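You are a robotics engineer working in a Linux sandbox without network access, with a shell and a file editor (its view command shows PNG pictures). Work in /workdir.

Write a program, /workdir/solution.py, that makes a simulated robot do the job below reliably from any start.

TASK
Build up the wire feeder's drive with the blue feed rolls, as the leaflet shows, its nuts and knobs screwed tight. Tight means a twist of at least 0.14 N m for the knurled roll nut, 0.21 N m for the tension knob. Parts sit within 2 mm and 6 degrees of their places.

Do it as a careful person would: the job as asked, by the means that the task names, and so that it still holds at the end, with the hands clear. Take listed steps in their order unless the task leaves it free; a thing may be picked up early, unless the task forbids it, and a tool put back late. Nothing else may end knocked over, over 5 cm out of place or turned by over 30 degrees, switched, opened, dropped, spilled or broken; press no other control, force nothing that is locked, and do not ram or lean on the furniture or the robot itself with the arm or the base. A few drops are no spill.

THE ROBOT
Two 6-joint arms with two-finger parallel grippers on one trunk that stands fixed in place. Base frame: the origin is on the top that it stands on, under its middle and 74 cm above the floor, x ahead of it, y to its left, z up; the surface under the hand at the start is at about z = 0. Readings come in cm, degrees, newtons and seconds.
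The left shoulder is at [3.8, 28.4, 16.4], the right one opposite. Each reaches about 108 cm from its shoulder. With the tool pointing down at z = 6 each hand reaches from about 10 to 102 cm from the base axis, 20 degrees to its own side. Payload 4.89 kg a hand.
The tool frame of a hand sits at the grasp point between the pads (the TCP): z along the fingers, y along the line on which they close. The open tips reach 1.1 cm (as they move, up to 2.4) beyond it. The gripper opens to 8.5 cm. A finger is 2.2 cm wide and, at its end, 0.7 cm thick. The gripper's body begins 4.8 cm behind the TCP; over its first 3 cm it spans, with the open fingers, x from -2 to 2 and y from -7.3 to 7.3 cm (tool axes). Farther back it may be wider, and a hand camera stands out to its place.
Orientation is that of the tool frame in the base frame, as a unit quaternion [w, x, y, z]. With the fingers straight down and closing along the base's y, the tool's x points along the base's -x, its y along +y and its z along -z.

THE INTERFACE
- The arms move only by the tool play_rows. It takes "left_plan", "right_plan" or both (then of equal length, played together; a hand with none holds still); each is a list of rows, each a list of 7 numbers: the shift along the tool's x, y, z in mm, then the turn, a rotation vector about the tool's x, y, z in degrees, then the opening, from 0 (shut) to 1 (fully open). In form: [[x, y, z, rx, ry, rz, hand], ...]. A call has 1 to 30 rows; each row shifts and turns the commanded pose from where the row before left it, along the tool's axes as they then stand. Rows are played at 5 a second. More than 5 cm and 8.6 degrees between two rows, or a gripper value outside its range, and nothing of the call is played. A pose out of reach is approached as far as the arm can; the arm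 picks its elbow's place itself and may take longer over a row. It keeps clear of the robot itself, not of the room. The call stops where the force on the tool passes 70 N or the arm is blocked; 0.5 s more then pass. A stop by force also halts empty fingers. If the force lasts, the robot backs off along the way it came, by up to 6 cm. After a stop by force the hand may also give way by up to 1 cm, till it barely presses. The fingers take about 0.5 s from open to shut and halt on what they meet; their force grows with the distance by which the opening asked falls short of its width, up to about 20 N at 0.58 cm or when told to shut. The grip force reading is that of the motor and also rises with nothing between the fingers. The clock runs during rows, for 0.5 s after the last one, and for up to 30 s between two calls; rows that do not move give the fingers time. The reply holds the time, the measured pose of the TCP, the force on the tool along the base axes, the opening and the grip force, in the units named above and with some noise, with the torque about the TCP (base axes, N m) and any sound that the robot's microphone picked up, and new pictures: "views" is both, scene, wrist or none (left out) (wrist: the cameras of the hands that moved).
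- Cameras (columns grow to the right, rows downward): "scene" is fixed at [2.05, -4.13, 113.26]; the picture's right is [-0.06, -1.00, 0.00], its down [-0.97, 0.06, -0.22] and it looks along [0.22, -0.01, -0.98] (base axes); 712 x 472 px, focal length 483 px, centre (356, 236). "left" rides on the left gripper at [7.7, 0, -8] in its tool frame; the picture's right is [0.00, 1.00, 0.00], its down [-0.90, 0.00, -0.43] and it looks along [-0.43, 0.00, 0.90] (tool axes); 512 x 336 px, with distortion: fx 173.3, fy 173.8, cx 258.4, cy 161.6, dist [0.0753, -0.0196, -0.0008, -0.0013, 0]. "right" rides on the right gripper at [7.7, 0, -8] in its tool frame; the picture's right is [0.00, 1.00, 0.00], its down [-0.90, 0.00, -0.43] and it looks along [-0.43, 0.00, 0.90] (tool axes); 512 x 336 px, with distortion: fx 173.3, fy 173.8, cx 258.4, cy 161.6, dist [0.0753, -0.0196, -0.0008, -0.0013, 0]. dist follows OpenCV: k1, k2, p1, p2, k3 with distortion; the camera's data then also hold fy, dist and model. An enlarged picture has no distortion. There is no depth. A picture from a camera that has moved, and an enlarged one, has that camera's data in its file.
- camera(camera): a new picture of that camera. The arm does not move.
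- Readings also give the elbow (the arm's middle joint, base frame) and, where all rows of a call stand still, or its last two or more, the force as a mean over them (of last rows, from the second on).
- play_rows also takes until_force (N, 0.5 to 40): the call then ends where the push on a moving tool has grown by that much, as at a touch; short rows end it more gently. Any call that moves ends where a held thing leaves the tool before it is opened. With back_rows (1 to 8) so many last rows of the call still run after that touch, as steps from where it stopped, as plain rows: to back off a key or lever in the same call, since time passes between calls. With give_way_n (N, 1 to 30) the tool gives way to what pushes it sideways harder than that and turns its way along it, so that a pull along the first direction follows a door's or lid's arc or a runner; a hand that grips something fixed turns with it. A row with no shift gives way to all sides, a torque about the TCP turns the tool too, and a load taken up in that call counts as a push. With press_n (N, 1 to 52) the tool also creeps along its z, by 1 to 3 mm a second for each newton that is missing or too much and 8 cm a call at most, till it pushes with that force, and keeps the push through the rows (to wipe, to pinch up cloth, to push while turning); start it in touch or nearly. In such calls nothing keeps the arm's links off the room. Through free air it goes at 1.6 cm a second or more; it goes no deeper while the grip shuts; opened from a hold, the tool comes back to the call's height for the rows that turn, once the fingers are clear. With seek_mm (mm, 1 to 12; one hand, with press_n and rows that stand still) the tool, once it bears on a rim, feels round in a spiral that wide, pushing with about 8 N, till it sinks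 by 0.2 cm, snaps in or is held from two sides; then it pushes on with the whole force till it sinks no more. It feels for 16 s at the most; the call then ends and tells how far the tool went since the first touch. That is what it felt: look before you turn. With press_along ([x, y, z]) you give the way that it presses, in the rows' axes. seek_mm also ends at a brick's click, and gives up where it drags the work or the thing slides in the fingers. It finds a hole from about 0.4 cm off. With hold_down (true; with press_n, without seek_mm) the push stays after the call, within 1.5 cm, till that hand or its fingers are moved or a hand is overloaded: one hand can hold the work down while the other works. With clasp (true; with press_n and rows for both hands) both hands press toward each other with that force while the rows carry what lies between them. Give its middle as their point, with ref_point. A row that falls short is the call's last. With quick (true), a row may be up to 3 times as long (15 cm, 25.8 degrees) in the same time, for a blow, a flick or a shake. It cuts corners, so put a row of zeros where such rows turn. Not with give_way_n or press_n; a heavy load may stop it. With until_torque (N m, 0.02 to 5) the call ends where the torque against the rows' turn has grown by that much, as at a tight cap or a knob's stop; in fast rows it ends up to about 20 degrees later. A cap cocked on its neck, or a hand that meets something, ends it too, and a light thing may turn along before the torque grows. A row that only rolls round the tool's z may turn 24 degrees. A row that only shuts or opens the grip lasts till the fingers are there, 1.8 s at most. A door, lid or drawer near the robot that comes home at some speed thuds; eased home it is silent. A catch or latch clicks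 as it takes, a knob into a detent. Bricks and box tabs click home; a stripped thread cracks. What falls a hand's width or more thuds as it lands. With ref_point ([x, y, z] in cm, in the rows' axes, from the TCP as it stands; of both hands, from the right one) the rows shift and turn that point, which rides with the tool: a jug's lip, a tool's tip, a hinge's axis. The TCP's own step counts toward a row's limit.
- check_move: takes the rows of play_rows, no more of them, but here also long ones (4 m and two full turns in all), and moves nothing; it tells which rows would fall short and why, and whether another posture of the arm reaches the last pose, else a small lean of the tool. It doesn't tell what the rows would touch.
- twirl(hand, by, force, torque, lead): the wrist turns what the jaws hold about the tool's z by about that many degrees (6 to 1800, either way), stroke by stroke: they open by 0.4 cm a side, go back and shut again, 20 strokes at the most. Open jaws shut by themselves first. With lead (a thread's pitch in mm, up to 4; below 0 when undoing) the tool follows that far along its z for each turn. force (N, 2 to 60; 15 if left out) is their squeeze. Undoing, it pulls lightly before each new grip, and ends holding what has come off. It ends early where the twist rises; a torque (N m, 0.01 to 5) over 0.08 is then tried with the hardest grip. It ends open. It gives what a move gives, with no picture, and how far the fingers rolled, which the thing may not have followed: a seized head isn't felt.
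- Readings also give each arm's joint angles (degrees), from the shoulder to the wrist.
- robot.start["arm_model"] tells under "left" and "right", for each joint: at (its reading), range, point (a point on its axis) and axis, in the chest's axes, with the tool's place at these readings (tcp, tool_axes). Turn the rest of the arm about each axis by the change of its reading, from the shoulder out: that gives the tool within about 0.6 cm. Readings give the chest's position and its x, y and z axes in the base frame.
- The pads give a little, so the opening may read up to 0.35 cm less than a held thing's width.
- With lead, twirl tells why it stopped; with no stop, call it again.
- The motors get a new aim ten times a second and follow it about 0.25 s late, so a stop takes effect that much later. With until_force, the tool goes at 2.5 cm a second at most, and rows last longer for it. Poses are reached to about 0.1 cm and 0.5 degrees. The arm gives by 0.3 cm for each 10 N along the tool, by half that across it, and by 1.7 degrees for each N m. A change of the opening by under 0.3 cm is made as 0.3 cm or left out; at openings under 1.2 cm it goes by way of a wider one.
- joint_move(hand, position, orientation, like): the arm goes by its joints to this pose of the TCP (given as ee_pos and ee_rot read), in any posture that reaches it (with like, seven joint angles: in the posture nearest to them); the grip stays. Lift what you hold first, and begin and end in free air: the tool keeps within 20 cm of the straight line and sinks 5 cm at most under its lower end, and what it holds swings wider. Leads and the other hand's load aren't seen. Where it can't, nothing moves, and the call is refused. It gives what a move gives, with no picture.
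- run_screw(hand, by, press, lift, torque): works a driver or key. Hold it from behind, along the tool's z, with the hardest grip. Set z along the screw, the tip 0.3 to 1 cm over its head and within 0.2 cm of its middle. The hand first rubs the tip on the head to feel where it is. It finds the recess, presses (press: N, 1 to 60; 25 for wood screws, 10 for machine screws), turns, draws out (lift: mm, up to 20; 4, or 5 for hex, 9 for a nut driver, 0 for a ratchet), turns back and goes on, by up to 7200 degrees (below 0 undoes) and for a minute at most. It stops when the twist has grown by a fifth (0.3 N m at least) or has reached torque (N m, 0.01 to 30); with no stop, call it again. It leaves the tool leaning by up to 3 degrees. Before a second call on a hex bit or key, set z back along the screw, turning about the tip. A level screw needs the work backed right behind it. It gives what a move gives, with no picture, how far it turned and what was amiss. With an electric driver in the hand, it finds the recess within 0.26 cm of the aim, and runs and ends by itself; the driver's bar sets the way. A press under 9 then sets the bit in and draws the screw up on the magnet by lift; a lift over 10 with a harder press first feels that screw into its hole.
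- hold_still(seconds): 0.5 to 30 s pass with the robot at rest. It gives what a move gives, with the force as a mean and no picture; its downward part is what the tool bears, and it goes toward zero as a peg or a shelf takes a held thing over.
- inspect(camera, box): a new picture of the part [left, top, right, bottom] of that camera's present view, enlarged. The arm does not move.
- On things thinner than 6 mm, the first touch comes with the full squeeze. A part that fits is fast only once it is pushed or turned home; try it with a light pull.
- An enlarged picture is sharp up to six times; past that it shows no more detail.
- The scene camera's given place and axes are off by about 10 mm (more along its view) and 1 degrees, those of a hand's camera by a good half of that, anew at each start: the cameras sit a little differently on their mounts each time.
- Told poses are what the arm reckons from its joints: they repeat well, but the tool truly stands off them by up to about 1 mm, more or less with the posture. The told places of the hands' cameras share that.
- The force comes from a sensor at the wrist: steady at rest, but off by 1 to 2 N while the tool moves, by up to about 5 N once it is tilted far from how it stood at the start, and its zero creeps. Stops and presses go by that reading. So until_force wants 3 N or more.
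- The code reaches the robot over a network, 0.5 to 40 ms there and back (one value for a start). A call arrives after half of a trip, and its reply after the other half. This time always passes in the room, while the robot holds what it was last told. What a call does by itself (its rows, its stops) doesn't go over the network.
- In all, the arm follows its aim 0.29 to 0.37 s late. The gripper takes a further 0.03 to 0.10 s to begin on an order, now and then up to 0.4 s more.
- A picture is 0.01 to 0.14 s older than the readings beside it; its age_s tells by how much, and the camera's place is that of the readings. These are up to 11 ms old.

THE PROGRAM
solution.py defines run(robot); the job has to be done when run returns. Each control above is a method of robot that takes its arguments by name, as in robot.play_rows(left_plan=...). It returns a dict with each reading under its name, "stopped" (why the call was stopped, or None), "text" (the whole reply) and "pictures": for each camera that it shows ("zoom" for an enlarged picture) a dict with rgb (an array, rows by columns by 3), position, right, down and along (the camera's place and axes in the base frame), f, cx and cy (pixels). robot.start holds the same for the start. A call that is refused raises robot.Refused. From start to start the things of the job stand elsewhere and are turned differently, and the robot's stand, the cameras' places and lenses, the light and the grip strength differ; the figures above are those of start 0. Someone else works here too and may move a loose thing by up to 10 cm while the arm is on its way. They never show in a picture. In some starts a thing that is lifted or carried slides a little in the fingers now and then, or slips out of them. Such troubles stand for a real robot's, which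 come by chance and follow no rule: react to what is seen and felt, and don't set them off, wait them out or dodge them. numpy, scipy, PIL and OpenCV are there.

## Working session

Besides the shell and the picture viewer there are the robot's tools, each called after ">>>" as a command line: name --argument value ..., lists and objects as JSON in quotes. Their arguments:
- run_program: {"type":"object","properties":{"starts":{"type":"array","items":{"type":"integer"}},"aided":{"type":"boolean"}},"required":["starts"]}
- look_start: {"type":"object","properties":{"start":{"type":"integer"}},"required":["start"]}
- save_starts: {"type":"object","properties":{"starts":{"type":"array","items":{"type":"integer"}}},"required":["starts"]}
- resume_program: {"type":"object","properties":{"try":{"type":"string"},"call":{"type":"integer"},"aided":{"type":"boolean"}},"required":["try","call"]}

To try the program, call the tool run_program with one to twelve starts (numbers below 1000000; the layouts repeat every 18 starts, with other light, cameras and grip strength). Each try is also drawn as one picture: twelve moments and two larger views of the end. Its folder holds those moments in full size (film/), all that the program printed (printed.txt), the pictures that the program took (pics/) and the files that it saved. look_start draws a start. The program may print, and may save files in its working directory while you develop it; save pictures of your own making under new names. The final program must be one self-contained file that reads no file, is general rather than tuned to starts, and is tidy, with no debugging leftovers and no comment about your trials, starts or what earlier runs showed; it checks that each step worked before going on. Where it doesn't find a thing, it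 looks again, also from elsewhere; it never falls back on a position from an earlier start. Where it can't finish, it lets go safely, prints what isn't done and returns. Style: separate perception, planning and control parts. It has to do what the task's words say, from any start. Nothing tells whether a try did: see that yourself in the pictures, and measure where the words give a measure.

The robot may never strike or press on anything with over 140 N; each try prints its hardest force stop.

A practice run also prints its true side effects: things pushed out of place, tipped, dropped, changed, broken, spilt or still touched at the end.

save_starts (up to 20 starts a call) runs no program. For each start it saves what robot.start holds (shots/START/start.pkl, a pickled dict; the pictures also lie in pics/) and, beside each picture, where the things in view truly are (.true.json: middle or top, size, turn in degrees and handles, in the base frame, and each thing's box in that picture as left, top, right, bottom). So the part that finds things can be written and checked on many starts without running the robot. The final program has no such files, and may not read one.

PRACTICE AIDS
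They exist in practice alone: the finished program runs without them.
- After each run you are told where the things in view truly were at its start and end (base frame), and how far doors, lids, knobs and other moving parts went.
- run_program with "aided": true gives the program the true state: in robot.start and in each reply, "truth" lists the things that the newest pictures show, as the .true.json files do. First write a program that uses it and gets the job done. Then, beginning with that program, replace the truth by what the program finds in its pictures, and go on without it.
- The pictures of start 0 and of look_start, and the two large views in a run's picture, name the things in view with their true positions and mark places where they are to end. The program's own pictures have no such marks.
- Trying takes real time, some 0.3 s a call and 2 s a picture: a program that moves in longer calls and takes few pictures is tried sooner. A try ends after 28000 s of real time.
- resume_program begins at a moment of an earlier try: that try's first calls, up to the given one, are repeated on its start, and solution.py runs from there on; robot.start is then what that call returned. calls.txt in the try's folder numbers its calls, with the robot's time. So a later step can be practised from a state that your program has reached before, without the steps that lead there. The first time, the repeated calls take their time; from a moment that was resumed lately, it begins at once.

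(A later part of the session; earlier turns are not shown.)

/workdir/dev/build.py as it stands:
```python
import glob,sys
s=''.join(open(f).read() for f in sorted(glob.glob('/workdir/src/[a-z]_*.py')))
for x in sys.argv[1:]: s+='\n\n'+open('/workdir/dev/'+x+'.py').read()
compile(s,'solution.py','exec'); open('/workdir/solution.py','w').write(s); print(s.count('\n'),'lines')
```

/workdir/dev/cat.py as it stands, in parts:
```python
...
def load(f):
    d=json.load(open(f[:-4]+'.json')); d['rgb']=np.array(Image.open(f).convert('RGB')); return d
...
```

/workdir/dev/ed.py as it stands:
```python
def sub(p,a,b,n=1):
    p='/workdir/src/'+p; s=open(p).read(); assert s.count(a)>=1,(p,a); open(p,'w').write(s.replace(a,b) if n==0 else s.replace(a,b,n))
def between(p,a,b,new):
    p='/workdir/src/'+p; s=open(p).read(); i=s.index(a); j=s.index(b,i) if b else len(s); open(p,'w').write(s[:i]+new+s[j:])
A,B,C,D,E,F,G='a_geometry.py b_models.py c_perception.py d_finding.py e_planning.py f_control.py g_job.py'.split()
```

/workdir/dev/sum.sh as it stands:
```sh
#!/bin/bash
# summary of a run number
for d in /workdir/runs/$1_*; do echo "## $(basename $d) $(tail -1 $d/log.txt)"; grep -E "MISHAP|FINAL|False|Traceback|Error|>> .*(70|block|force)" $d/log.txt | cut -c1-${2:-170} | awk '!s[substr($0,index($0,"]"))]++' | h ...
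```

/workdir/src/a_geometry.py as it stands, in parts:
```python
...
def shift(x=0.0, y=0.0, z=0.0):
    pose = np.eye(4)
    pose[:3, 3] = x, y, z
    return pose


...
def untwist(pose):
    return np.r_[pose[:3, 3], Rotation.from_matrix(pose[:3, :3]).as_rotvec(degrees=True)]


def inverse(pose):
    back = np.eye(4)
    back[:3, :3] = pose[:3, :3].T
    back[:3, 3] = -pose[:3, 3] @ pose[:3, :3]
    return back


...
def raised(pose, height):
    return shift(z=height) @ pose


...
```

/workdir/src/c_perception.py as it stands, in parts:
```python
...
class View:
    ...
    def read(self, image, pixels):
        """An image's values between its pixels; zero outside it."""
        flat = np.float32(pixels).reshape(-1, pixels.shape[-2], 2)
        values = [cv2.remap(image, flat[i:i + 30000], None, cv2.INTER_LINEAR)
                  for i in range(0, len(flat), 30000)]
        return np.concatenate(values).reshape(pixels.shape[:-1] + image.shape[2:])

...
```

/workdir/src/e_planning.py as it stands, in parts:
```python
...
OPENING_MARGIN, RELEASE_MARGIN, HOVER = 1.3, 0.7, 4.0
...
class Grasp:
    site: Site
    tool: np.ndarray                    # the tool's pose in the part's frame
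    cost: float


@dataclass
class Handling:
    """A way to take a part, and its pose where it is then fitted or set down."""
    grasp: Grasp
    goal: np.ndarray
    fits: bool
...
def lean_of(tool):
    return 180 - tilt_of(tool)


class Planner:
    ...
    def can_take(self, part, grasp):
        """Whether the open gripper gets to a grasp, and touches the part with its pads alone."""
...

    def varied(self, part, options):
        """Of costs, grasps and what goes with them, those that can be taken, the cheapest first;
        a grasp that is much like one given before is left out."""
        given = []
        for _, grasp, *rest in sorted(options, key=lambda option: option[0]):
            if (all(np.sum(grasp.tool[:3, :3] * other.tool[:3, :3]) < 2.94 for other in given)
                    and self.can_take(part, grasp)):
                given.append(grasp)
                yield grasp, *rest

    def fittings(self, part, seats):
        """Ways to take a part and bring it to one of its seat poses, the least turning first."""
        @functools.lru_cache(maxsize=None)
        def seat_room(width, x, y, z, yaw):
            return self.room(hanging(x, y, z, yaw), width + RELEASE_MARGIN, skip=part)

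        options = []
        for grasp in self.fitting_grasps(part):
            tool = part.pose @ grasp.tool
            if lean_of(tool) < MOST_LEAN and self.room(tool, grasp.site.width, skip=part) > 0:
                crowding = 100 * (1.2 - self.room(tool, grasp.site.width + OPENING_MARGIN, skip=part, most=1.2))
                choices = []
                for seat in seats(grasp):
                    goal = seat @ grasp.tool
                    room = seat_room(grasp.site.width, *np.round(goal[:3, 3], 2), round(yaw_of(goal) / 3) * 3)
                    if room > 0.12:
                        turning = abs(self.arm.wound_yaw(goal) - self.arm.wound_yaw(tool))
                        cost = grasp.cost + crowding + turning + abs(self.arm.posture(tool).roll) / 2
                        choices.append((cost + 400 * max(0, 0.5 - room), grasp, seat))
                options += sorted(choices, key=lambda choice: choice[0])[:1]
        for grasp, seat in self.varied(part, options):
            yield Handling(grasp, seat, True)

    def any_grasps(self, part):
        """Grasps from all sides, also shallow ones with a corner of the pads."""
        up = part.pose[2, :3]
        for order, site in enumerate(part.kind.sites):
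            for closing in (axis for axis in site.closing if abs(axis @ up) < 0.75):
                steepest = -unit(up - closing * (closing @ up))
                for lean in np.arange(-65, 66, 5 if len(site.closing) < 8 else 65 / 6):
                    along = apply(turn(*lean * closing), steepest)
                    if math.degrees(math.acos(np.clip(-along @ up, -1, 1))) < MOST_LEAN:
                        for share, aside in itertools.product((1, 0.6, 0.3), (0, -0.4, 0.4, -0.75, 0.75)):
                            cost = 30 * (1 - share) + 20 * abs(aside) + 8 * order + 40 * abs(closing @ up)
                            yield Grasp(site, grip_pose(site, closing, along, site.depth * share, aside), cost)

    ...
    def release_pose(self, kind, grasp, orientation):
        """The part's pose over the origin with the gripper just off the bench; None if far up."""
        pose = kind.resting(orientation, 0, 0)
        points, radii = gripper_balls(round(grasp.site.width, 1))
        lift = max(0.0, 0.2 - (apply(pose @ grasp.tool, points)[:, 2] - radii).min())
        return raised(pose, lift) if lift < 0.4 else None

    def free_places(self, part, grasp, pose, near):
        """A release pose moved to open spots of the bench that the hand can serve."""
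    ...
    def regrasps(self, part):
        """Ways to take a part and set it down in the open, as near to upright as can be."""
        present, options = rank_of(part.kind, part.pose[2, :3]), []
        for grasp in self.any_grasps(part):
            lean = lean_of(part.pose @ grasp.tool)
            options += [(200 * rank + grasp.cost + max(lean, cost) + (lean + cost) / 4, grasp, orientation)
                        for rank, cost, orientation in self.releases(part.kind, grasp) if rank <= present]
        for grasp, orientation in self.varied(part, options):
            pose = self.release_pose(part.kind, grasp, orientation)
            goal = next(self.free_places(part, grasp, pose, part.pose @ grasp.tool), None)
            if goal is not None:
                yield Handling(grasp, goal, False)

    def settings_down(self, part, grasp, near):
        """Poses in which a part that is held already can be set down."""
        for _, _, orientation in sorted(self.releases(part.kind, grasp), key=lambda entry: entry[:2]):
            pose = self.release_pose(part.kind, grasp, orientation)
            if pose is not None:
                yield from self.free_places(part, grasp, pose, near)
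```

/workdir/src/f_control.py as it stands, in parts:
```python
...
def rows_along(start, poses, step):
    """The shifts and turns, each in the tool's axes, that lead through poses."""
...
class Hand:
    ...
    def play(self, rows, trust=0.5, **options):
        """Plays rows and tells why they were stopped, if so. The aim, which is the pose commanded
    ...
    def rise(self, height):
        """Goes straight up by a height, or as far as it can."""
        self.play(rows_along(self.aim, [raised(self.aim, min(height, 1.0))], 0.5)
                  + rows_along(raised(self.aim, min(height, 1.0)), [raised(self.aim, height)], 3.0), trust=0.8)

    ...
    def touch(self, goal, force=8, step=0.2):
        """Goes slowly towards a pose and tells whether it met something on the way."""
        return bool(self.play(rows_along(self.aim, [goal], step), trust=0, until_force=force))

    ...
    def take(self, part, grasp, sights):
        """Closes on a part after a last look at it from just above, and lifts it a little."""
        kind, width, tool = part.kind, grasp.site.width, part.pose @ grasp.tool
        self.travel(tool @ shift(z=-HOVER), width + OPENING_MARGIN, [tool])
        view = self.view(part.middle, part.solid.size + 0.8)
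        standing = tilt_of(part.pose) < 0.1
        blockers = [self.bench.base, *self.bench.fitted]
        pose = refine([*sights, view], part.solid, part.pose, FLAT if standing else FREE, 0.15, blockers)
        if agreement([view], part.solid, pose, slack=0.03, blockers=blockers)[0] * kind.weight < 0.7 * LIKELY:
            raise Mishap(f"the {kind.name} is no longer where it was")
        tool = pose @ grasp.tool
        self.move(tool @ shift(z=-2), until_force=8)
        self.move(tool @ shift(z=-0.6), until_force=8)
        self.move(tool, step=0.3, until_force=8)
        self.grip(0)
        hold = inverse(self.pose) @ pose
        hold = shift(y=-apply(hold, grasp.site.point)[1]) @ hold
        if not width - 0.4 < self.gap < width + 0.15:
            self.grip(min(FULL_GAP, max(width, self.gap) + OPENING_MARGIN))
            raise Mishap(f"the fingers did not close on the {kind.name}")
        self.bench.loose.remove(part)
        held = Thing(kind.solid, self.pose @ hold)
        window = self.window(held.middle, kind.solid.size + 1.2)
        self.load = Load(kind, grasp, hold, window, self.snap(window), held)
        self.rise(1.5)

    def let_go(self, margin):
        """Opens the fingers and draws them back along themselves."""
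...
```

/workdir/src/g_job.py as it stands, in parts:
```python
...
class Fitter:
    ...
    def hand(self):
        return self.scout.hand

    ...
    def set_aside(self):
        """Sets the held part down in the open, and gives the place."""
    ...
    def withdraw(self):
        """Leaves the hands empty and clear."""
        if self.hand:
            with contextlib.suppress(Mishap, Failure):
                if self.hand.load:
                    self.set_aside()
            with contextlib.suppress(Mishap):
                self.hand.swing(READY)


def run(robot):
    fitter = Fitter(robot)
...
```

```bash
cd /workdir && cat > /tmp/e.py <<'EOF'
exec(open('dev/ed.py').read())
between(E,'    def varied(self','    def fittings(self','')
between(E,'''        for grasp, seat in self.varied''','    def any_grasps','''        given = []
        for _, grasp, seat in sorted(options, key=lambda option: option[0]):
            if not any(map(grasp.resembles, given)) and self.can_take(part, grasp):
                given.append(grasp)
                yield Handling(grasp, seat, True)

''')
between(E,'''        for grasp, orientation in self.varied''','    def settings_down','''        given = []
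        for _, grasp, orientation in sorted(options, key=lambda option: option[0]):
            pose = None if any(map(grasp.resembles, given)) else self.release_pose(part.kind, grasp, orientation)
            if pose is not None and self.can_take(part, grasp):
                given.append(grasp)
                goal = next(self.free_places(part, grasp, pose, part.pose @ grasp.tool), None)
                if goal is not None:
                    yield Handling(grasp, goal, False)

''')
sub(E,'''    cost: float


@dataclass
class Handling''','''    cost: float

    def resembles(self, other):
        return np.linalg.norm(untwist(inverse(self.tool) @ other.tool)[3:]) < 14


@dataclass
class Handling''')
sub(F,'''        self.rise(1.5)

    def let_go''','''        self.rise(1.5 if lean_of(tool) < 3 else 0.6)
        if lean_of(tool) >= 3:
            self.play(rows_along(self.aim, [self.aim @ shift(z=-HOVER)], 1.5))

    def let_go''')
sub(G,'''            with contextlib.suppress(Mishap, Failure):
                if self.hand.load:
                    self.set_aside()
''','''            with contextlib.suppress(Mishap, Failure):
                if self.hand.load:
                    self.set_aside()
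            with contextlib.suppress(Mishap):
                if self.hand.load:
                    self.hand.touch(raised(self.hand.aim, -self.hand.aim[2, 3]), 4, 0.5)
                    self.hand.let_go(OPENING_MARGIN)
''')
EOF
python3 /tmp/e.py; python3 dev/build.py hooks; python3 - <<'EOF'
import json,glob
f=sorted(glob.glob('/workdir/shots/9/pics/*scene*.true.json')+glob.glob('/workdir/shots/9/*scene*.true.json'))[0]
print(json.dumps(json.load(open(f)))[:900])
EOF
```

```text
2160 lines
{"time_s": 0.0, "things": [{"name": "drive pinion", "centre": [22.9, 33.5, 1.2], "size": [4.0, 3.9, 2.4], "yaw": -175.0, "tilt": 0, "foot_top_z": [0.0, 2.4], "box": [207, 280, 225, 297]}, {"name": "brass wire guide", "centre": [22.1, -35.8, 2.0], "size": [2.0, 1.2, 4.0], "yaw": -10.0, "tilt": 0, "foot_top_z": [0.0, 4.0], "box": [495, 227, 506, 240]}, {"name": "carrier gear", "centre": [8.0, 26.0, 1.3], "size": [5.2, 5.2, 2.6], "yaw": 156.0, "tilt": 0, "foot_top_z": [0.0, 2.7], "box": [262, 337, 268, 351]}, {"name": "blue feed roll", "centre": [13.7, 0.2, 0.7], "size": [3.9, 3.9, 1.4], "yaw": 69.0, "tilt": 0, "foot_top_z": [0.0, 1.4], "box": [354, 289, 370, 306]}, {"name": "pressure arm", "centre": [28.9, 18.8, 1.5], "size": [6.2, 5.4, 3.0], "yaw": -115.0, "tilt": 0, "foot_top_z": [0.0, 3.0], "box": [260, 236, 289, 262]}, {"name": "carrier gear", "centre": [38.7, 14.7, 1.3], "size": [5.2,
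```

>>> run_program --starts '[5,8,0,10,11,12]' --aided true

```text
start 5: the program ran to its end; ended at 1285 s after 926 calls; force stops 0; side effects: none; picture: runs/027_start5/film.png
truly, at the start (base frame, cm): drive pinion middle [23.3, 13.9, 1.2], turned -115.0 degrees; brass wire guide middle [25.7, -37.6, 2.0], turned -113.0 degrees; carrier gear middle [37.8, 6.4, 1.3], turned -135.0 degrees; blue feed roll middle [36.8, 17.3, 0.7], turned 176.0 degrees; pressure arm middle [11.4, 0.9, 1.5], turned 51.0 degrees; carrier gear middle [11.3, -20.2, 1.3], turned 84.0 degrees; blue feed roll middle [28.8, -21.7, 0.7], turned -174.0 degrees; pressure arm middle [36.2, -46.4, 1.5], turned 97.0 degrees; knurled roll nut middle [35.6, 22.7, 0.9], turned 180.0 degrees; tension knob middle [49.7, 23.1, 1.3], turned -83.0 degrees; knurled roll nut middle [7.1, -6.8, 0.9], turned 134.0 degrees; feeder leaflet middle [54.7, -11.5, 13.3], turned -86.0 degrees; red feed roll middle [28.5, 22.5, 0.7], turned -90.0 degrees
truly, at the end (base frame, cm): drive pinion middle [21.5, -5.0, 6.2], turned -91.0 degrees; brass wire guide middle [26.0, -5.0, 7.0], turned -90.0 degrees; carrier gear middle [24.0, -1.6, 6.3], turned -129.0 degrees; blue feed roll middle [24.0, -1.6, 6.9], turned 164.0 degrees; pressure arm middle [28.8, -1.6, 6.5], turned -90.0 degrees; carrier gear middle [24.0, -8.4, 6.3], turned 86.0 degrees; blue feed roll middle [24.0, -8.4, 6.9], turned -169.0 degrees; pressure arm middle [28.8, -8.4, 6.5], turned -89.0 degrees; knurled roll nut middle [24.0, -1.6, 8.6], turned -169.0 degrees; tension knob middle [30.5, 0.6, 9.2], turned -95.0 degrees; knurled roll nut middle [24.0, -8.4, 8.6], turned 139.0 degrees; tension knob middle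 [30.5, -10.6, 9.2], turned 97.0 degrees; red feed roll middle [28.5, -32.5, 0.7], turned -90.0 degrees; feeder leaflet middle [54.7, -11.5, 13.3], turned -86.0 degrees
The drive is built up.

start 8: the program ran to its end; ended at 1197 s after 874 calls; force stops 0; side effects: none; picture: runs/027_start8/film.png
truly, at the start (base frame, cm): drive pinion middle [7.8, 29.5, 1.2], turned -142.0 degrees; brass wire guide middle [30.0, 15.7, 2.0], turned 169.0 degrees; carrier gear middle [39.9, 2.7, 1.3], turned 34.0 degrees; blue feed roll middle [17.1, 24.1, 0.7], turned -79.0 degrees; pressure arm middle [38.7, 14.2, 1.5], turned -116.0 degrees; carrier gear middle [31.0, -40.6, 1.3], turned -176.0 degrees; blue feed roll middle [9.4, -4.3, 0.7], turned -57.0 degrees; pressure arm middle [35.8, -20.7, 1.5], turned 115.0 degrees; knurled roll nut middle [33.5, 35.5, 0.9], turned -51.0 degrees; tension knob middle [34.6, 46.8, 1.3], turned -130.0 degrees; knurled roll nut middle [20.4, -16.4, 0.9], turned 148.0 degrees; tension knob middle [20.7, -23.1, 1.3], turned 33.0 degrees; feeder leaflet middle [55.7, 1.5, 13.3], turned -93.0 degrees; red feed roll middle [28.5, 27.5, 0.7], turned -90.0 degrees
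truly, at the end (base frame, cm): drive pinion middle [21.5, 0.0, 6.2], turned -149.0 degrees; brass wire guide middle [26.0, 0.0, 7.0], turned 91.0 degrees; carrier gear middle [24.0, 3.4, 6.3], turned 34.0 degrees; blue feed roll middle [23.9, 3.5, 6.9], turned -78.0 degrees; pressure arm middle [28.7, 3.5, 6.5], turned -90.0 degrees; carrier gear middle [24.0, -3.4, 6.3], turned -171.0 degrees; blue feed roll middle [23.9, -3.4, 6.9], turned -58.0 degrees; pressure arm middle [28.7, -3.5, 6.5], turned -89.0 degrees; knurled roll nut middle [24.0, -3.4, 8.6], turned -37.0 degrees; tension knob middle [30.5, 5.6, 9.2], turned -147.0 degrees; knurled roll nut middle [24.0, 3.4, 8.6], turned 170.0 degrees; tension knob middle [30.5, -5.6, 9.2], turned 21.0 degrees; red feed roll middle [28.5, 27.5, 0.7], turned -90.0 degrees
The drive is built up.

start 0: the program ran to its end; ended at 1233 s after 947 calls; force stops 0; side effects: none; picture: runs/027_start0/film.png
truly, at the start (base frame, cm): drive pinion middle [44.5, 15.1, 1.2], turned 15.0 degrees; brass wire guide middle [30.9, -32.5, 2.0], turned -113.0 degrees; carrier gear middle [20.3, 5.6, 1.3], turned 46.0 degrees; blue feed roll middle [52.0, 28.6, 0.7], turned 106.0 degrees; pressure arm middle [34.1, 29.8, 1.5], turned 11.0 degrees; carrier gear middle [43.7, -28.6, 1.3], turned 80.0 degrees; blue feed roll middle [29.6, -49.6, 0.7], turned -42.0 degrees; pressure arm middle [45.6, -12.0, 1.5], turned -73.0 degrees; knurled roll nut middle [25.3, 19.9, 0.9], turned -39.0 degrees; tension knob middle [16.1, 23.3, 1.3], turned 2.0 degrees; knurled roll nut middle [18.8, -4.6, 0.9], turned -111.0 degrees; tension knob middle [15.1, -18.9, 1.3], turned -85.0 degrees; feeder leaflet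 middle [62.2, -9.2, 13.3], turned -91.0 degrees; red feed roll middle [33.5, 17.5, 0.7], turned -90.0 degrees
truly, at the end (base frame, cm): drive pinion middle [26.5, -10.0, 6.2], turned 30.0 degrees; brass wire guide middle [31.0, -10.0, 7.0], turned -90.0 degrees; carrier gear middle [29.0, -6.6, 6.3], turned 49.0 degrees; blue feed roll middle [28.9, -6.6, 6.9], turned 101.0 degrees; pressure arm middle [33.7, -13.4, 6.5], turned -90.0 degrees; carrier gear middle [29.0, -13.4, 6.3], turned 85.0 degrees; blue feed roll middle [28.9, -13.4, 6.9], turned -71.0 degrees; pressure arm middle [33.7, -6.6, 6.5], turned -90.0 degrees; knurled roll nut middle [29.0, -13.4, 8.6], turned -25.0 degrees; tension knob middle [35.5, -4.4, 9.2], turned -16.0 degrees; knurled roll nut middle [29.0, -6.6, 8.6], turned -92.0 degrees; tension knob middle [35.5, -15.6, 9.2], turned -103.0 degrees; red feed roll middle [33.5, 17.5, 0.7], turned -90.0 degrees
blue feed roll: the blue feed roll left the fingers
blue feed roll: the blue feed roll left the fingers
blue feed roll: the blue feed roll is no longer where it was
The drive is built up.

start 10: the program ran to its end; ended at 1189 s after 870 calls; force stops 0; side effects: none; picture: runs/027_start10/film.png
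truly, at the start (base frame, cm): drive pinion middle [16.6, 12.6, 1.2], turned 158.0 degrees; brass wire guide middle [46.8, 16.2, 2.0], turned -91.0 degrees; carrier gear middle [42.9, 52.1, 1.3], turned 95.0 degrees; blue feed roll middle [21.7, 29.4, 0.7], turned 36.0 degrees; pressure arm middle [38.9, 30.8, 1.5], turned 171.0 degrees; carrier gear middle [20.0, -3.6, 1.3], turned -113.0 degrees; blue feed roll middle [20.8, -33.6, 0.7], turned -160.0 degrees; pressure arm middle [24.4, -21.3, 1.5], turned -25.0 degrees; knurled roll nut middle [20.3, 18.7, 0.9], turned 102.0 degrees; tension knob middle [40.9, 39.3, 1.3], turned 54.0 degrees; knurled roll nut middle [30.7, -4.2, 0.9], turned -59.0 degrees; tension knob middle [50.1, -19.0, 1.3], turned 20.0 degrees; feeder leaflet middle [62.6, 14.2, 13.3], turned -90.0 degrees; red feed roll middle [33.5, 37.5, 0.7], turned -90.0 degrees; red feed roll middle [33.5, -17.5, 0.7], turned -90.0 degrees
truly, at the end (base frame, cm): drive pinion middle [26.6, 10.0, 6.2], turned 149.0 degrees; brass wire guide middle [31.0, 10.0, 7.0], turned -91.0 degrees; carrier gear middle [29.0, 6.6, 6.3], turned 101.0 degrees; blue feed roll middle [29.0, 13.3, 6.9], turned 31.0 degrees; pressure arm middle [33.8, 13.4, 6.5], turned -90.0 degrees; carrier gear middle [29.0, 13.4, 6.3], turned -115.0 degrees; blue feed roll middle [29.1, 6.6, 6.9], turned -159.0 degrees; pressure arm middle [33.8, 6.6, 6.5], turned -90.0 degrees; knurled roll nut middle [29.0, 13.4, 8.6], turned -128.0 degrees; tension knob middle [35.5, 15.6, 9.2], turned 46.0 degrees; knurled roll nut middle [29.0, 6.6, 8.6], turned -41.0 degrees; tension knob middle [35.5, 4.4, 9.2], turned 26.0 degrees; red feed roll middle [33.5, 37.5, 0.7], turned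 -90.0 degrees; feeder leaflet middle [62.6, 14.2, 13.3], turned -90.0 degrees
drive pinion: it has slid in the fingers
pressure arm: the pressure arm left the fingers
The drive is built up.

start 11: the program ran to its end; ended at 1434 s after 1024 calls; force stops 0; side effects: none; picture: runs/027_start11/film.png
truly, at the start (base frame, cm): drive pinion middle [46.4, 17.9, 1.2], turned 146.0 degrees; brass wire guide middle [16.2, -31.5, 2.0], turned 80.0 degrees; carrier gear middle [13.0, -7.6, 1.3], turned -148.0 degrees; blue feed roll middle [43.1, -3.0, 0.7], turned -43.0 degrees; pressure arm middle [59.0, 21.0, 1.5], turned 154.0 degrees; carrier gear middle [18.1, -39.6, 1.3], turned -46.0 degrees; blue feed roll middle [43.4, -24.9, 0.7], turned 65.0 degrees; pressure arm middle [35.0, -28.8, 1.5], turned 122.0 degrees; knurled roll nut middle [46.0, 31.2, 0.9], turned 32.0 degrees; tension knob middle [16.7, 15.8, 1.3], turned 144.0 degrees; knurled roll nut middle [25.7, -29.3, 0.9], turned -151.0 degrees; tension knob middle [42.6, -43.1, 1.3], turned -131.0 degrees; feeder leaflet middle [59.4, -10.9, 13.3], turned -89.0 degrees; red feed roll middle [33.5, -37.5, 0.7], turned -90.0 degrees; red feed roll middle [33.5, 17.5, 0.7], turned -90.0 degrees
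truly, at the end (base frame, cm): drive pinion middle [26.5, -10.0, 6.2], turned 150.0 degrees; brass wire guide middle [31.0, -10.0, 7.0], turned 90.0 degrees; carrier gear middle [29.0, -6.6, 6.3], turned -145.0 degrees; blue feed roll middle [29.0, -6.6, 6.9], turned -90.0 degrees; pressure arm middle [33.8, -13.4, 6.5], turned -90.0 degrees; carrier gear middle [29.0, -13.4, 6.3], turned -50.0 degrees; blue feed roll middle [29.0, -13.4, 6.9], turned 67.0 degrees; pressure arm middle [33.8, -6.6, 6.5], turned -90.0 degrees; knurled roll nut middle [29.0, -13.4, 8.6], turned 46.0 degrees; tension knob middle [35.5, -4.4, 9.2], turned 144.0 degrees; knurled roll nut middle [29.0, -6.6, 8.6], turned -141.0 degrees; tension knob middle [35.5, -15.6, 9.2], turned -93.0 degrees; red feed roll middle [33.5, -37.5, 0.7], turned -90.0 degrees; feeder leaflet middle [59.4, -10.9, 13.3], turned -89.0 degrees
knurled roll nut: no way to take it
The drive is built up.

start 12: the program ran to its end; ended at 1161 s after 898 calls; force stops 0; side effects: none; picture: runs/027_start12/film.png
truly, at the start (base frame, cm): drive pinion middle [14.9, -17.0, 1.2], turned 172.0 degrees; brass wire guide middle [41.0, -18.0, 2.0], turned -66.0 degrees; carrier gear middle [32.5, 31.6, 1.3], turned 24.0 degrees; blue feed roll middle [29.7, 3.4, 0.7], turned -157.0 degrees; pressure arm middle [43.1, 13.2, 1.5], turned -6.0 degrees; carrier gear middle [39.0, -1.1, 1.3], turned 45.0 degrees; pressure arm middle [47.3, -48.6, 1.5], turned -11.0 degrees; knurled roll nut middle [23.2, 11.4, 0.9], turned -10.0 degrees; tension knob middle [17.3, -10.5, 1.3], turned 45.0 degrees; tension knob middle [43.8, -33.0, 1.3], turned 171.0 degrees; feeder leaflet middle [60.6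, -12.2, 13.3], turned -92.0 degrees; red feed roll middle [33.5, 12.5, 0.7], turned -90.0 degrees; red feed roll middle [33.5, -42.5, 0.7], turned -90.0 degrees
truly, at the end (base frame, cm): drive pinion middle [26.6, -15.0, 6.2], turned 150.0 degrees; brass wire guide middle [31.0, -15.0, 7.0], turned -91.0 degrees; carrier gear middle [29.0, -18.4, 6.3], turned 25.0 degrees; blue feed roll middle [29.1, -11.6, 6.9], turned -157.0 degrees; pressure arm middle [33.8, -11.6, 6.5], turned -90.0 degrees; carrier gear middle [29.0, -11.6, 6.3], turned 50.0 degrees; blue feed roll middle [29.0, -18.4, 6.9], turned 10.0 degrees; pressure arm middle [33.8, -18.4, 6.5], turned -90.0 degrees; knurled roll nut middle [29.0, -11.6, 8.6], turned -6.0 degrees; tension knob middle [35.5, -9.4, 9.2], turned 35.0 degrees; knurled roll nut middle [29.0, -18.4, 8.6], turned -169.0 degrees; tension knob middle [35.5, -20.6, 9.2], turned -160.0 degrees; red feed roll middle [33.5, -42.5, 0.7], turned -90.0 degrees; feeder leaflet middle [60.6, -12.2, 13.3], turned -92.0 degrees
knurled roll nut: no clear path
The drive is built up.
```

```bash
cd /workdir && cp solution.py /tmp/sol_027.py && dev/sum.sh 027 200 20
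```

```text
## 027_start0 [c946 t1232 cpu44] END
[c321 t331 cpu24] MISHAP Dropped the blue feed roll left the fingers [36.8   5.11  8.43] gap 0.0
[c435 t447 cpu30] MISHAP Dropped the blue feed roll left the fingers [ 38.89 -51.96   4.08] gap 0.36
[c453 t458 cpu32] MISHAP Mishap the blue feed roll is no longer where it was [ 38.93 -51.92   6.52] gap 5.24
[c946 t1232 cpu44] FINAL bad 0 | pinion -0, r gear 4, r gear -5,  guide, d roll, d roll, ll nut, ll nut, re arm, re arm, n knob, n knob
## 027_start10 [c869 t1189 cpu43] END
[c136 t145 cpu15] MISHAP Mishap it has slid in the fingers [26.54  9.95 12.09] gap 1.87
[c635 t794 cpu36] MISHAP Dropped the pressure arm left the fingers [ 27.84 -20.52   6.99] gap 0.0
[c869 t1189 cpu43] FINAL bad 0 | pinion -1, r gear 5, r gear -4,  guide, d roll, d roll, ll nut, ll nut, re arm, re arm, n knob, n knob
## 027_start11 [c1023 t1434 cpu74] END
[c639 t779 cpu65] MISHAP NoWay no way to take it [ 42.65 -11.67  12.99] gap 8.52
[c1023 t1434 cpu74] FINAL bad 0 | pinion -0, r gear 5, r gear -5,  guide, d roll, d roll, ll nut, ll nut, re arm, re arm, n knob, n knob
## 027_start12 [c897 t1161 cpu46] END
[c536 t601 cpu37] MISHAP NoWay no clear path [ 38.98 -52.09   4.26] gap 2.55
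[c897 t1161 cpu46] FINAL bad 0 | pinion -0, r gear 5, r gear -5,  guide, d roll, d roll, ll nut, ll nut, re arm, re arm, n knob, n knob
## 027_start5 [c925 t1285 cpu52] END
[c925 t1285 cpu52] FINAL bad 0 | pinion -1, r gear 6, r gear -4,  guide, d roll, d roll, ll nut, ll nut, re arm, re arm, n knob, n knob
## 027_start8 [c873 t1197 cpu47] END
[c873 t1197 cpu47] FINAL bad 0 | pinion 1, r gear 4, r gear -6,  guide, d roll, d roll, ll nut, ll nut, re arm, re arm, n knob, n knob
```

```bash
cd /workdir && grep -n -B22 -A22 "MISHAP" runs/027_start11/log.txt | cut -c1-210; echo; grep -n -B12 -A14 "MISHAP" runs/027_start12/log.txt | cut -c1-250
```

```text
123-[c526 t632 cpu37]   rec yellow [ 33.82 -29.1 ] 0.80 pressure arm [-0.02  0.13] px/cm 35
124-[c527 t632 cpu37]   rec red [ 33.55 -37.36] 0.92 red feed roll [0.03 0.13] px/cm 35
125-[c528 t632 cpu37]   rec red [ 42.84 -43.05] 0.81 tension knob [0.06 0.13] px/cm 31
126-[c529 t632 cpu38]   rec- dark [ 38.18 -13.12] 0.37 knurled roll nut ('brass wire guide', 7.8, 0) px/cm 33
127-[c538 t642 cpu41] resolve 0.30 [ 38.18 -13.12   1.4 ] knurled roll nut at [ 38.1  -13.37   2.17] tilt 117 yaw -0.3 | true d[ 9.1  -6.77 -6.43] tilt 0 yaw -141.0
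128-[c542 t648 cpu42]   rec yellow [ 33.61 -29.68] 0.77 pressure arm [-0.01  0.16] px/cm 36
129-[c543 t648 cpu42]   rec red [ 33.63 -37.33] 0.85 red feed roll [0.05 0.17] px/cm 39
130-[c544 t648 cpu43]   rec- dark [ 38.43 -11.96] 0.11 drive pinion ('brass wire guide', 7.7, 0) px/cm 34
131-[c554 t662 cpu43]   rec- pale [20.28 59.47] 0.08 carrier gear ('knurled roll nut', 38.2, 0) px/cm 24
132-[c555 t662 cpu43]   rec- dark [ 6.45 -0.02] 0.26 knurled roll nut ('tension knob', 18.9, 0) px/cm 23
133-[c559 t668 cpu44]   rec- dark [38.33 -9.61] 0.05 carrier gear ('brass wire guide', 7.3, 0) px/cm 29
134-[c563 t671 cpu44]   rec- dark [ 38.26 -10.22] 0.09 carrier gear ('brass wire guide', 7.3, 0) px/cm 29
135-[c572 t680 cpu48] resolve 0.31 [38.33 -9.61  1.4 ] knurled roll nut at [38.01 -8.39  1.31] tilt 90 yaw -179.7 | true d[ 9.01 -1.79 -7.29] tilt 0 yaw -141.0
136-[c581 t693 cpu53] resolve 0.15 [ 6.45 -0.02  1.4 ] knurled roll nut at [ 5.25 -1.05  1.32] tilt 107 yaw -42.3 | true d[-23.75   5.55  -7.28] tilt 0 yaw -141.0
137-[c581 t693 cpu53] use left
138-[c595 t725 cpu56] resolve 0.23 [20.28 59.47  1.4 ] knurled roll nut at [18.98 60.21  1.32] tilt 118 yaw 91.6 | true d[-27.02  29.01   0.42] tilt 0 yaw 32.0
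139-[c605 t742 cpu57]   rec- dark [ 6.44 -0.86] 0.22 knurled roll nut ('tension knob', 19.6, 0) px/cm 23
140-[c609 t747 cpu58]   rec- dark [38.17 -8.56] 0.09 carrier gear ('brass wire guide', 7.3, 0) px/cm 29
141-[c622 t761 cpu58]   rec- dark [38.16 -3.85] 0.14 carrier gear ('carrier gear', 9.6, 0) px/cm 31
142-[c623 t761 cpu59]   rec- dark [ 6.71 -0.74] 0.14 knurled roll nut ('tension knob', 19.3, 0) px/cm 22
143-[c627 t767 cpu59]   rec- dark [38.28 -9.55] 0.10 drive pinion ('brass wire guide', 7.3, 0) px/cm 30
144-[c639 t779 cpu63] resolve 0.66 [38.16 -3.85  1.4 ] knurled roll nut at [36.73 -3.71 -0.36] tilt 121 yaw 1.4 | true d[ 7.73  2.89 -8.96] tilt 0 yaw -141.0
145:[c639 t779 cpu65] MISHAP NoWay no way to take it [ 42.65 -11.67  12.99] gap 8.52
146-[c639 t779 cpu65] use right
147-[c648 t810 cpu65]   rec dark [46.13 31.36] 0.89 knurled roll nut [-0.05  0.11] px/cm 44
148-[c648 t810 cpu65] take knurled roll nut at [45.95 31.31  0.83] tilt 0 yaw -1.7 | true d[-0.05  0.11 -0.07] tilt 0 yaw 32.0 lean 0 site 0 cost 0
149-[c658 t825 cpu66]   held gap 2.6 F 27.8 hold-nominal [ 0.05  0.    0.02  0.    0.11 -0.07]
150-[c662 t832 cpu66]   slide 0.000 knurled roll nut at [ 28.98 -13.31  10.28] tilt 0 yaw -0.7 | true d[-0.02 -0.01 -0.02] tilt 0 yaw 34.0
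151-[c671 t849 cpu66]   thread True [ 0.04 -0.08 -0.22] F [3.5, -4.2, -2.4]
152-[c713 t951 cpu66]   stroke stop roll 96 z 11.05
153-[c715 t954 cpu66]   tighten 0.21 zero 0.01 roll 91
154-[c730 t965 cpu66]   confirm 0.69 [-0.01 -0.02  0.02] knurled roll nut at [ 28.99 -13.29   8.59] tilt 0 yaw -2.2 | true d[-0.01  0.11 -0.01] tilt 0 yaw 46.0
155-[c730 t965 cpu66] === STEP pressure arm
156-[c734 t968 cpu67]   rec yellow [ 33.74 -29.38] 0.77 pressure arm [-0.01  0.12] px/cm 37
157-[c735 t968 cpu67]   rec red [ 33.45 -37.38] 0.85 red feed roll [0.04 0.13] px/cm 46
158-[c736 t968 cpu68]   rec- dark [ 38.11 -16.39] 0.12 drive pinion ('carrier gear', 9.6, 0) px/cm 45
159-[c736 t968 cpu68] take pressure arm at [ 34.99 -28.68   1.5 ] tilt 0 yaw 121.9 | true d[-0.01  0.12 -0.  ] tilt 0 yaw 122.0 lean 0 site 0 cost 0
160-[c745 t978 cpu68]   held gap 2.0 F 28.1 hold-nominal [ 0.01 -0.   -0.04 -0.1   0.06 -0.21]
161-[c749 t984 cpu68]   slide 0.033 pressure arm at [33.73 -6.44 11.34] tilt 0 yaw -89.7 | true d[-0.07 -0.04  0.04] tilt 0 yaw -89.0
162-[c752 t986 cpu68]       ['until_force'] [35.44, -3.62, 12.08] [-1.7, -0.3, -1.4] [0.1, -0.27, 0.0] 2.0
163-[c753 t987 cpu68]       ['press_n'] [35.45, -3.61, 12.06] [-4.1, -1.7, 10.0] [-0.07, -0.15, -0.02] 2.0
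164-[c754 t988 cpu68]       ['press_n', 'seek_mm'] [35.46, -3.88, 8.29] [-1.1, 0.3, -0.9] [0.01, -0.17, 0.0] 2.0
165-[c754 t988 cpu68]   >> stopped in row 3 (right hand): it sank and bears again, or is held from two sides; the commanded pose is now the measured one the right tool went since the first touch: [0.01, -0.26, 
166-[c755 t994 cpu68]       ['press_n'] [35.47, -3.87, 8.27] [-2.6, -0.9, 8.6] [-0.16, 0.02, 0.0] 2.0
167-[c755 t996 cpu68]   home True [ 0.01 -0.22  0.02] F [-2.6, -0.9, 8.6]

110-[c475 t537 cpu32]   tighten 0.21 zero -0.01 roll 97
111-[c490 t548 cpu32]   confirm 0.69 [-0.01  0.   -0.02] knurled roll nut at [ 29.04 -11.67   8.55] tilt 0 yaw 5.4 | true d[ 0.04 -0.07 -0.05] tilt 0 yaw -6.0
112-[c490 t548 cpu32] === STEP knurled roll nut
113-[c494 t551 cpu33]   rec dark [ 22.08 -50.76] 0.77 knurled roll nut [ 0.01 -0.11] px/cm 45
114-[c494 t551 cpu34] take knurled roll nut at [ 21.91 -50.81   0.83] tilt 0 yaw 0.8 | true d[ 0.01 -0.11 -0.07] tilt 0 yaw 107.0 lean 22 site 0 cost 12
115-[c505 t568 cpu35]   held gap 2.61 F 42.0 hold-nominal [-0.02  0.01  0.02  0.36 -0.2   0.08]
116-[c505 t568 cpu35] set_down [ 39.   -52.     0.08] tilt 0 lean 22
117-[c516 t580 cpu35]   rec red [ 33.58 -42.55] 0.79 red feed roll [ 0.01 -0.04] px/cm 44
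118-[c517 t580 cpu35]   rec dark [ 38.96 -52.09] 0.85 knurled roll nut [ 0.03 -0.08] px/cm 45
119-[c526 t585 cpu37] resolve 0.66 [ 38.93 -52.08   0.83] knurled roll nut at [ 38.93 -52.09   0.9 ] tilt 1 yaw 5.6 | true d[ 0.03 -0.09  0.  ] tilt 0 yaw 137.0
120-[c526 t585 cpu37] take knurled roll nut at [ 38.93 -52.09   0.9 ] tilt 1 yaw 5.6 | true d[ 0.03 -0.09  0.  ] tilt 0 yaw 137.0 lean 1 site 0 cost 0
121-[c536 t601 cpu37]   held gap 2.55 F 41.8 hold-nominal [-0.05 -0.    0.03 -0.05 -0.17  0.14]
122:[c536 t601 cpu37] MISHAP NoWay no clear path [ 38.98 -52.09   4.26] gap 2.55
123-[c536 t601 cpu37] set_down [ 39.   -52.    -0.03] tilt 0 lean 0
124-[c548 t612 cpu38]   rec yellow [ 48.09 -47.33] 0.70 pressure arm [ 0.01 -0.11] px/cm 37
125-[c549 t612 cpu38]   rec red [ 33.56 -42.55] 0.81 red feed roll [ 0.04 -0.03] px/cm 42
126-[c550 t612 cpu38]   rec dark [ 39.07 -51.92] 0.88 knurled roll nut [-0.02 -0.11] px/cm 45
127-[c559 t618 cpu40] resolve 0.66 [ 38.98 -51.91   0.83] knurled roll nut at [ 38.98 -51.93   0.87] tilt 1 yaw 9.8 | true d[-0.02 -0.13 -0.03] tilt 0 yaw 126.0
128-[c559 t618 cpu40] take knurled roll nut at [ 38.98 -51.93   0.87] tilt 1 yaw 9.8 | true d[-0.02 -0.13 -0.03] tilt 0 yaw 126.0 lean 1 site 0 cost 0
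129-[c568 t627 cpu40]   held gap 2.55 F 42.1 hold-nominal [ 0.02 -0.01  0.01 -0.15  0.39  0.37]
130-[c572 t632 cpu40]   slide 0.000 knurled roll nut at [ 29.1  -18.43  10.08] tilt 1 yaw 65.6 | true d[ 0.1  -0.03 -0.02] tilt 1 yaw 177.0
131-[c581 t650 cpu40]   thread True [ 0.03  0.1  -0.09] F [-2.1, 9.4, -4.0]
132-[c623 t753 cpu40]   stroke stop roll 104 z 11.05
133-[c626 t757 cpu40]   tighten 0.20 zero 0.00 roll 95
134-[c641 t768 cpu41]   confirm 0.66 [-0.01 -0.    0.  ] knurled roll nut at [ 29.04 -18.47   8.57] tilt 0 yaw -5.6 | true d[ 0.04 -0.07 -0.03] tilt 0 yaw -169.0
135-[c641 t768 cpu41] === STEP pressure arm
136-[c645 t770 cpu42]   rec yellow [43.08 14.56] 0.78 pressure arm [ 0.08 -0.02] px/cm 37
```

```bash
cd /workdir && awk '/c30[0-9] /,/c500 /' runs/027_start0/log.txt | grep -v "^\S* \S* \S*       " | cut -c1-220 | head -80
```

```text
[c309 t316 cpu23]   rec blue [51.92 28.61] 0.90 blue feed roll [-0.02 -0.  ] px/cm 45
[c309 t316 cpu24] take blue feed roll at [51.98 28.6   0.7 ] tilt 0 yaw 4.6 | true d[-0.02 -0.    0.  ] tilt 0 yaw 106.0 lean 0 site 0 cost 0
[c318 t327 cpu24]   held gap 3.88 F 19.6 hold-nominal [-0.03 -0.    0.07 -0.03  0.16 -0.12]
[c321 t328 cpu24]   >> stopped in row 14 (left hand): the held thing left the tool; the commanded pose is now the measured one 
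[c321 t331 cpu24] MISHAP Dropped the blue feed roll left the fingers [36.8   5.11  8.43] gap 0.0
[c332 t339 cpu24]   change [483.86 254.91]
[c332 t339 cpu24]   change [449.62 252.58]
[c332 t339 cpu24]   change [456.03 163.61]
[c336 t341 cpu24]   rec blue [38.2   7.34] 0.79 blue feed roll [-0.05 -0.08] px/cm 45
[c337 t341 cpu25]   rec- dark [38.06 -6.57] 0.27 drive pinion ('pressure arm', 9.3, 0) px/cm 45
[c346 t346 cpu25] resolve 0.83 [38.25  7.32  0.7 ] blue feed roll at [38.27  7.33  0.68] tilt 1 yaw -3.3 | true d[-0.03 -0.07 -0.02] tilt 0 yaw 97.0
[c346 t346 cpu26] take blue feed roll at [38.27  7.33  0.68] tilt 1 yaw -3.3 | true d[-0.03 -0.07 -0.02] tilt 0 yaw 97.0 lean 1 site 0 cost 0
[c355 t357 cpu26]   held gap 3.88 F 19.5 hold-nominal [ 0.01 -0.    0.   -0.07  0.05 -0.04]
[c359 t361 cpu26]   slide 0.000 blue feed roll at [28.9  -6.7  10.14] tilt 0 yaw -0.0 | true d[ 0.   -0.1  -0.06] tilt 0 yaw 101.0
[c363 t367 cpu26]   home True [-0.02  0.01 -0.03] F [-2.9, 2.1, 8.0]
[c378 t378 cpu26]   confirm 0.85 [-0.05  0.01 -0.  ] blue feed roll at [28.92 -6.65  6.9 ] tilt 0 yaw -0.5 | true d[ 0.02 -0.05 -0.  ] tilt 0 yaw 101.0
[c378 t378 cpu26] === STEP blue feed roll
[c378 t378 cpu26] use right
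[c396 t405 cpu27]   rec blue [ 29.44 -49.58] 0.89 blue feed roll [-0.09 -0.  ] px/cm 44
[c396 t405 cpu28] take blue feed roll at [ 29.51 -49.6    0.7 ] tilt 0 yaw 3.3 | true d[-0.09 -0.    0.  ] tilt 0 yaw -42.0 lean 11 site 0 cost 8
[c406 t418 cpu28]   held gap 3.76 F 20.2 hold-nominal [ 0.05  0.    0.03  0.06 -0.04 -0.29]
[c406 t418 cpu28] set_down [ 39.  -52.    0.1] tilt 0 lean 11
[c417 t429 cpu29]   rec blue [ 38.87 -52.04] 0.86 blue feed roll [-0.12  0.  ] px/cm 45
[c426 t435 cpu30] resolve 0.78 [ 38.88 -52.     0.7 ] blue feed roll at [ 38.92 -52.     0.68] tilt 1 yaw 0.7 | true d[-0.08 -0.   -0.02] tilt 0 yaw -45.0
[c426 t435 cpu30] take blue feed roll at [ 38.92 -52.     0.68] tilt 1 yaw 0.7 | true d[-0.08 -0.   -0.02] tilt 0 yaw -45.0 lean 1 site 0 cost 0
[c435 t445 cpu30]   >> stopped in row 3 (right hand): the held thing left the tool; the commanded pose is now the measured one 
[c435 t447 cpu30] MISHAP Dropped the blue feed roll left the fingers [ 38.89 -51.96   4.08] gap 0.36
[c441 t450 cpu30]   rec blue [ 38.93 -51.86] 0.91 blue feed roll [-0.09 -0.04] px/cm 45
[c450 t455 cpu31] resolve 0.85 [ 38.91 -51.94   0.7 ] blue feed roll at [ 38.94 -51.94   0.69] tilt 0 yaw -0.1 | true d[-0.06 -0.04 -0.01] tilt 0 yaw -46.0
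[c450 t455 cpu32] take blue feed roll at [ 38.94 -51.94   0.69] tilt 0 yaw -0.1 | true d[-0.06 -0.04 -0.01] tilt 0 yaw -46.0 lean 0 site 0 cost 0
[c453 t458 cpu32] MISHAP Mishap the blue feed roll is no longer where it was [ 38.93 -51.92   6.52] gap 5.24
[c458 t461 cpu32]   rec blue [ 31.17 -53.77] 0.81 blue feed roll [-0.05  0.03] px/cm 45
[c467 t467 cpu33] resolve 0.82 [ 31.15 -53.87   0.7 ] blue feed roll at [ 31.17 -53.91   0.7 ] tilt 0 yaw -4.4 | true d[-0.03 -0.01 -0.  ] tilt 0 yaw -60.0
[c467 t467 cpu33] take blue feed roll at [ 31.17 -53.91   0.7 ] tilt 0 yaw -4.4 | true d[-0.03 -0.01 -0.  ] tilt 0 yaw -60.0 lean 0 site 0 cost 0
[c476 t477 cpu33]   held gap 3.88 F 19.8 hold-nominal [-0.02 -0.    0.04 -0.13  0.14  0.01]
[c480 t483 cpu34]   slide 0.000 blue feed roll at [ 28.95 -13.42  10.25] tilt 0 yaw -15.1 | true d[-0.05  0.08 -0.05] tilt 1 yaw -71.0
[c484 t489 cpu34]   home True [ 0.03  0.   -0.03] F [-1.2, -0.4, 8.6]
[c499 t500 cpu34]   confirm 0.83 [-0.08 -0.02  0.03] blue feed roll at [ 28.82 -13.43   6.93] tilt 0 yaw -3.1 | true d[-0.08 -0.03  0.03] tilt 0 yaw -71.0
[c499 t500 cpu34] === STEP knurled roll nut
[c503 t502 cpu35]   rec dark [18.73 -4.58] 0.87 knurled roll nut [-0.1   0.01] px/cm 45
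[c503 t502 cpu35] take knurled roll nut at [18.7  -4.59  0.83] tilt 0 yaw -0.6 | true d[-0.1   0.01 -0.07] tilt 0 yaw -111.0 lean 0 site 0 cost 0
[c512 t514 cpu35]   held gap 2.57 F 19.8 hold-nominal [-0.02  0.01 -0.02  0.34 -0.01  0.05]
[c516 t518 cpu35]   slide 0.000 knurled roll nut at [28.93 -6.6  10.37] tilt 0 yaw 7.6 | true d[-0.07  0.   -0.03] tilt 0 yaw -101.0
[c525 t533 cpu35]   thread True [ 0.03 -0.07 -0.16] F [4.6, -3.3, -2.5]
[c567 t634 cpu35]   stroke stop roll 103 z 11.01
[c570 t638 cpu35]   tighten 0.21 zero 0.00 roll 95
[c585 t649 cpu36]   confirm 0.70 [0.   0.   0.02] knurled roll nut at [28.9  -6.61  8.58] tilt 0 yaw -6.2 | true d[-0.1  -0.01 -0.02] tilt 0 yaw -92.0
[c585 t649 cpu36] === STEP knurled roll nut
[c589 t652 cpu36]   rec red [33.38 17.49] 0.78 red feed roll [-0.1  -0.02] px/cm 44
[c590 t652 cpu36]   rec dark [25.24 19.86] 0.84 knurled roll nut [-0.1  -0.05] px/cm 44
[c590 t652 cpu37] take knurled roll nut at [25.2  19.85  0.83] tilt 0 yaw -2.7 | true d[-0.1  -0.05 -0.07] tilt 0 yaw -39.0 lean 0 site 0 cost 0
[c599 t665 cpu37]   held gap 2.6 F 19.9 hold-nominal [ 0.03  0.   -0.01  0.13  0.45 -0.33]
[c603 t670 cpu37]   slide 0.000 knurled roll nut at [ 29.01 -13.43  10.23] tilt 0 yaw -0.7 | true d[-0.09 -0.03 -0.07] tilt 0 yaw -35.0
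[c612 t687 cpu37]   thread True [ 0.06 -0.08 -0.18] F [4.7, -6.8, -2.8]
[c654 t784 cpu37]   stroke stop roll 112 z 11.10
[c658 t790 cpu37]   tighten 0.21 zero -0.02 roll 101
[c673 t802 cpu37]   confirm 0.68 [0.   0.02 0.03] knurled roll nut at [ 28.9 -13.4   8.6] tilt 0 yaw -0.9 | true d[-0.1  0.  -0. ] tilt 0 yaw -25.0
[c673 t802 cpu37] === STEP pressure arm
[c677 t805 cpu38]   rec yellow [ 46.81 -11.45] 0.83 pressure arm [-0.1   0.02] px/cm 37
[c678 t805 cpu39]   rec- dark [ 38.69 -10.23] 0.09 drive pinion ('pressure arm', 7.1, 0) px/cm 45
[c678 t805 cpu39] take pressure arm at [ 45.5  -11.98   1.5 ] tilt 0 yaw -73.2 | true d[-0.1   0.02  0.  ] tilt 0 yaw -73.0 lean 0 site 0 cost 0
[c687 t819 cpu39]   held gap 2.01 F 19.6 hold-nominal [ 0.01 -0.01 -0.01 -0.34  0.11  0.1 ]
[c691 t822 cpu39]   slide 0.000 pressure arm at [33.72 -6.54 11.34] tilt 0 yaw -89.9 | true d[-0.08  0.06  0.04] tilt 0 yaw -90.0
[c695 t830 cpu39]   home True [ 0.02  0.04 -0.02] F [-0.9, -0.7, 7.7]
[c710 t841 cpu39]   confirm 0.65 [-0.05 -0.02 -0.02] pressure arm at [33.64 -6.65  6.48] tilt 0 yaw -89.6 | true d[-0.06 -0.05 -0.02] tilt 0 yaw -90.0
[c710 t841 cpu39] === STEP pressure arm
[c714 t844 cpu40]   rec yellow [33.68 31.11] 0.81 pressure arm [-0.08  0.03] px/cm 37
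[c714 t844 cpu40] take pressure arm at [34.02 29.83  1.5 ] tilt 0 yaw 11.2 | true d[-0.08  0.03  0.  ] tilt 0 yaw 11.0 lean 0 site 1 cost 0
[c723 t852 cpu40]   held gap 2.01 F 20.0 hold-nominal [-0.03 -0.01  0.01 -0.22 -0.14  0.29]
[c727 t859 cpu41]   slide 0.000 pressure arm at [ 33.58 -13.4   11.18] tilt 0 yaw -90.3 | true d[-0.02  0.1  -0.02] tilt 0 yaw -90.0
[c731 t867 cpu41]   home True [ 0.02  0.07 -0.02] F [1.1, 2.3, 9.5]
[c746 t878 cpu41]   confirm 0.69 [-0.07 -0.05 -0.03] pressure arm at [ 33.62 -13.46   6.47] tilt 0 yaw -90.1 | true d[-0.08 -0.06 -0.03] tilt 0 yaw -90.0
[c746 t878 cpu41] === STEP tension knob
[c750 t881 cpu41]   rec red [16.06 23.26] 0.85 tension knob [-0.07 -0.04] px/cm 45
[c750 t881 cpu41] take tension knob at [16.03 23.26  1.24] tilt 0 yaw 1.9 | true d[-0.07 -0.04 -0.06] tilt 0 yaw 2.0 lean 0 site 0 cost 0
[c759 t893 cpu42]   held gap 2.87 F 19.7 hold-nominal [ 0.01 -0.   -0.04 -0.    0.11  0.14]
[c763 t898 cpu42]   slide 0.000 tension knob at [35.44 -4.48 11.02] tilt 0 yaw 5.1 | true d[-0.16  0.02  0.02] tilt 1 yaw 6.0
[c772 t914 cpu42]   thread True [ 0.03 -0.09 -0.12] F [3.0, -7.1, -2.6]
[c814 t1017 cpu42]   stroke stop roll 95 z 11.73
[c823 t1030 cpu42]   tighten 0.33 zero -0.01 roll 68
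```

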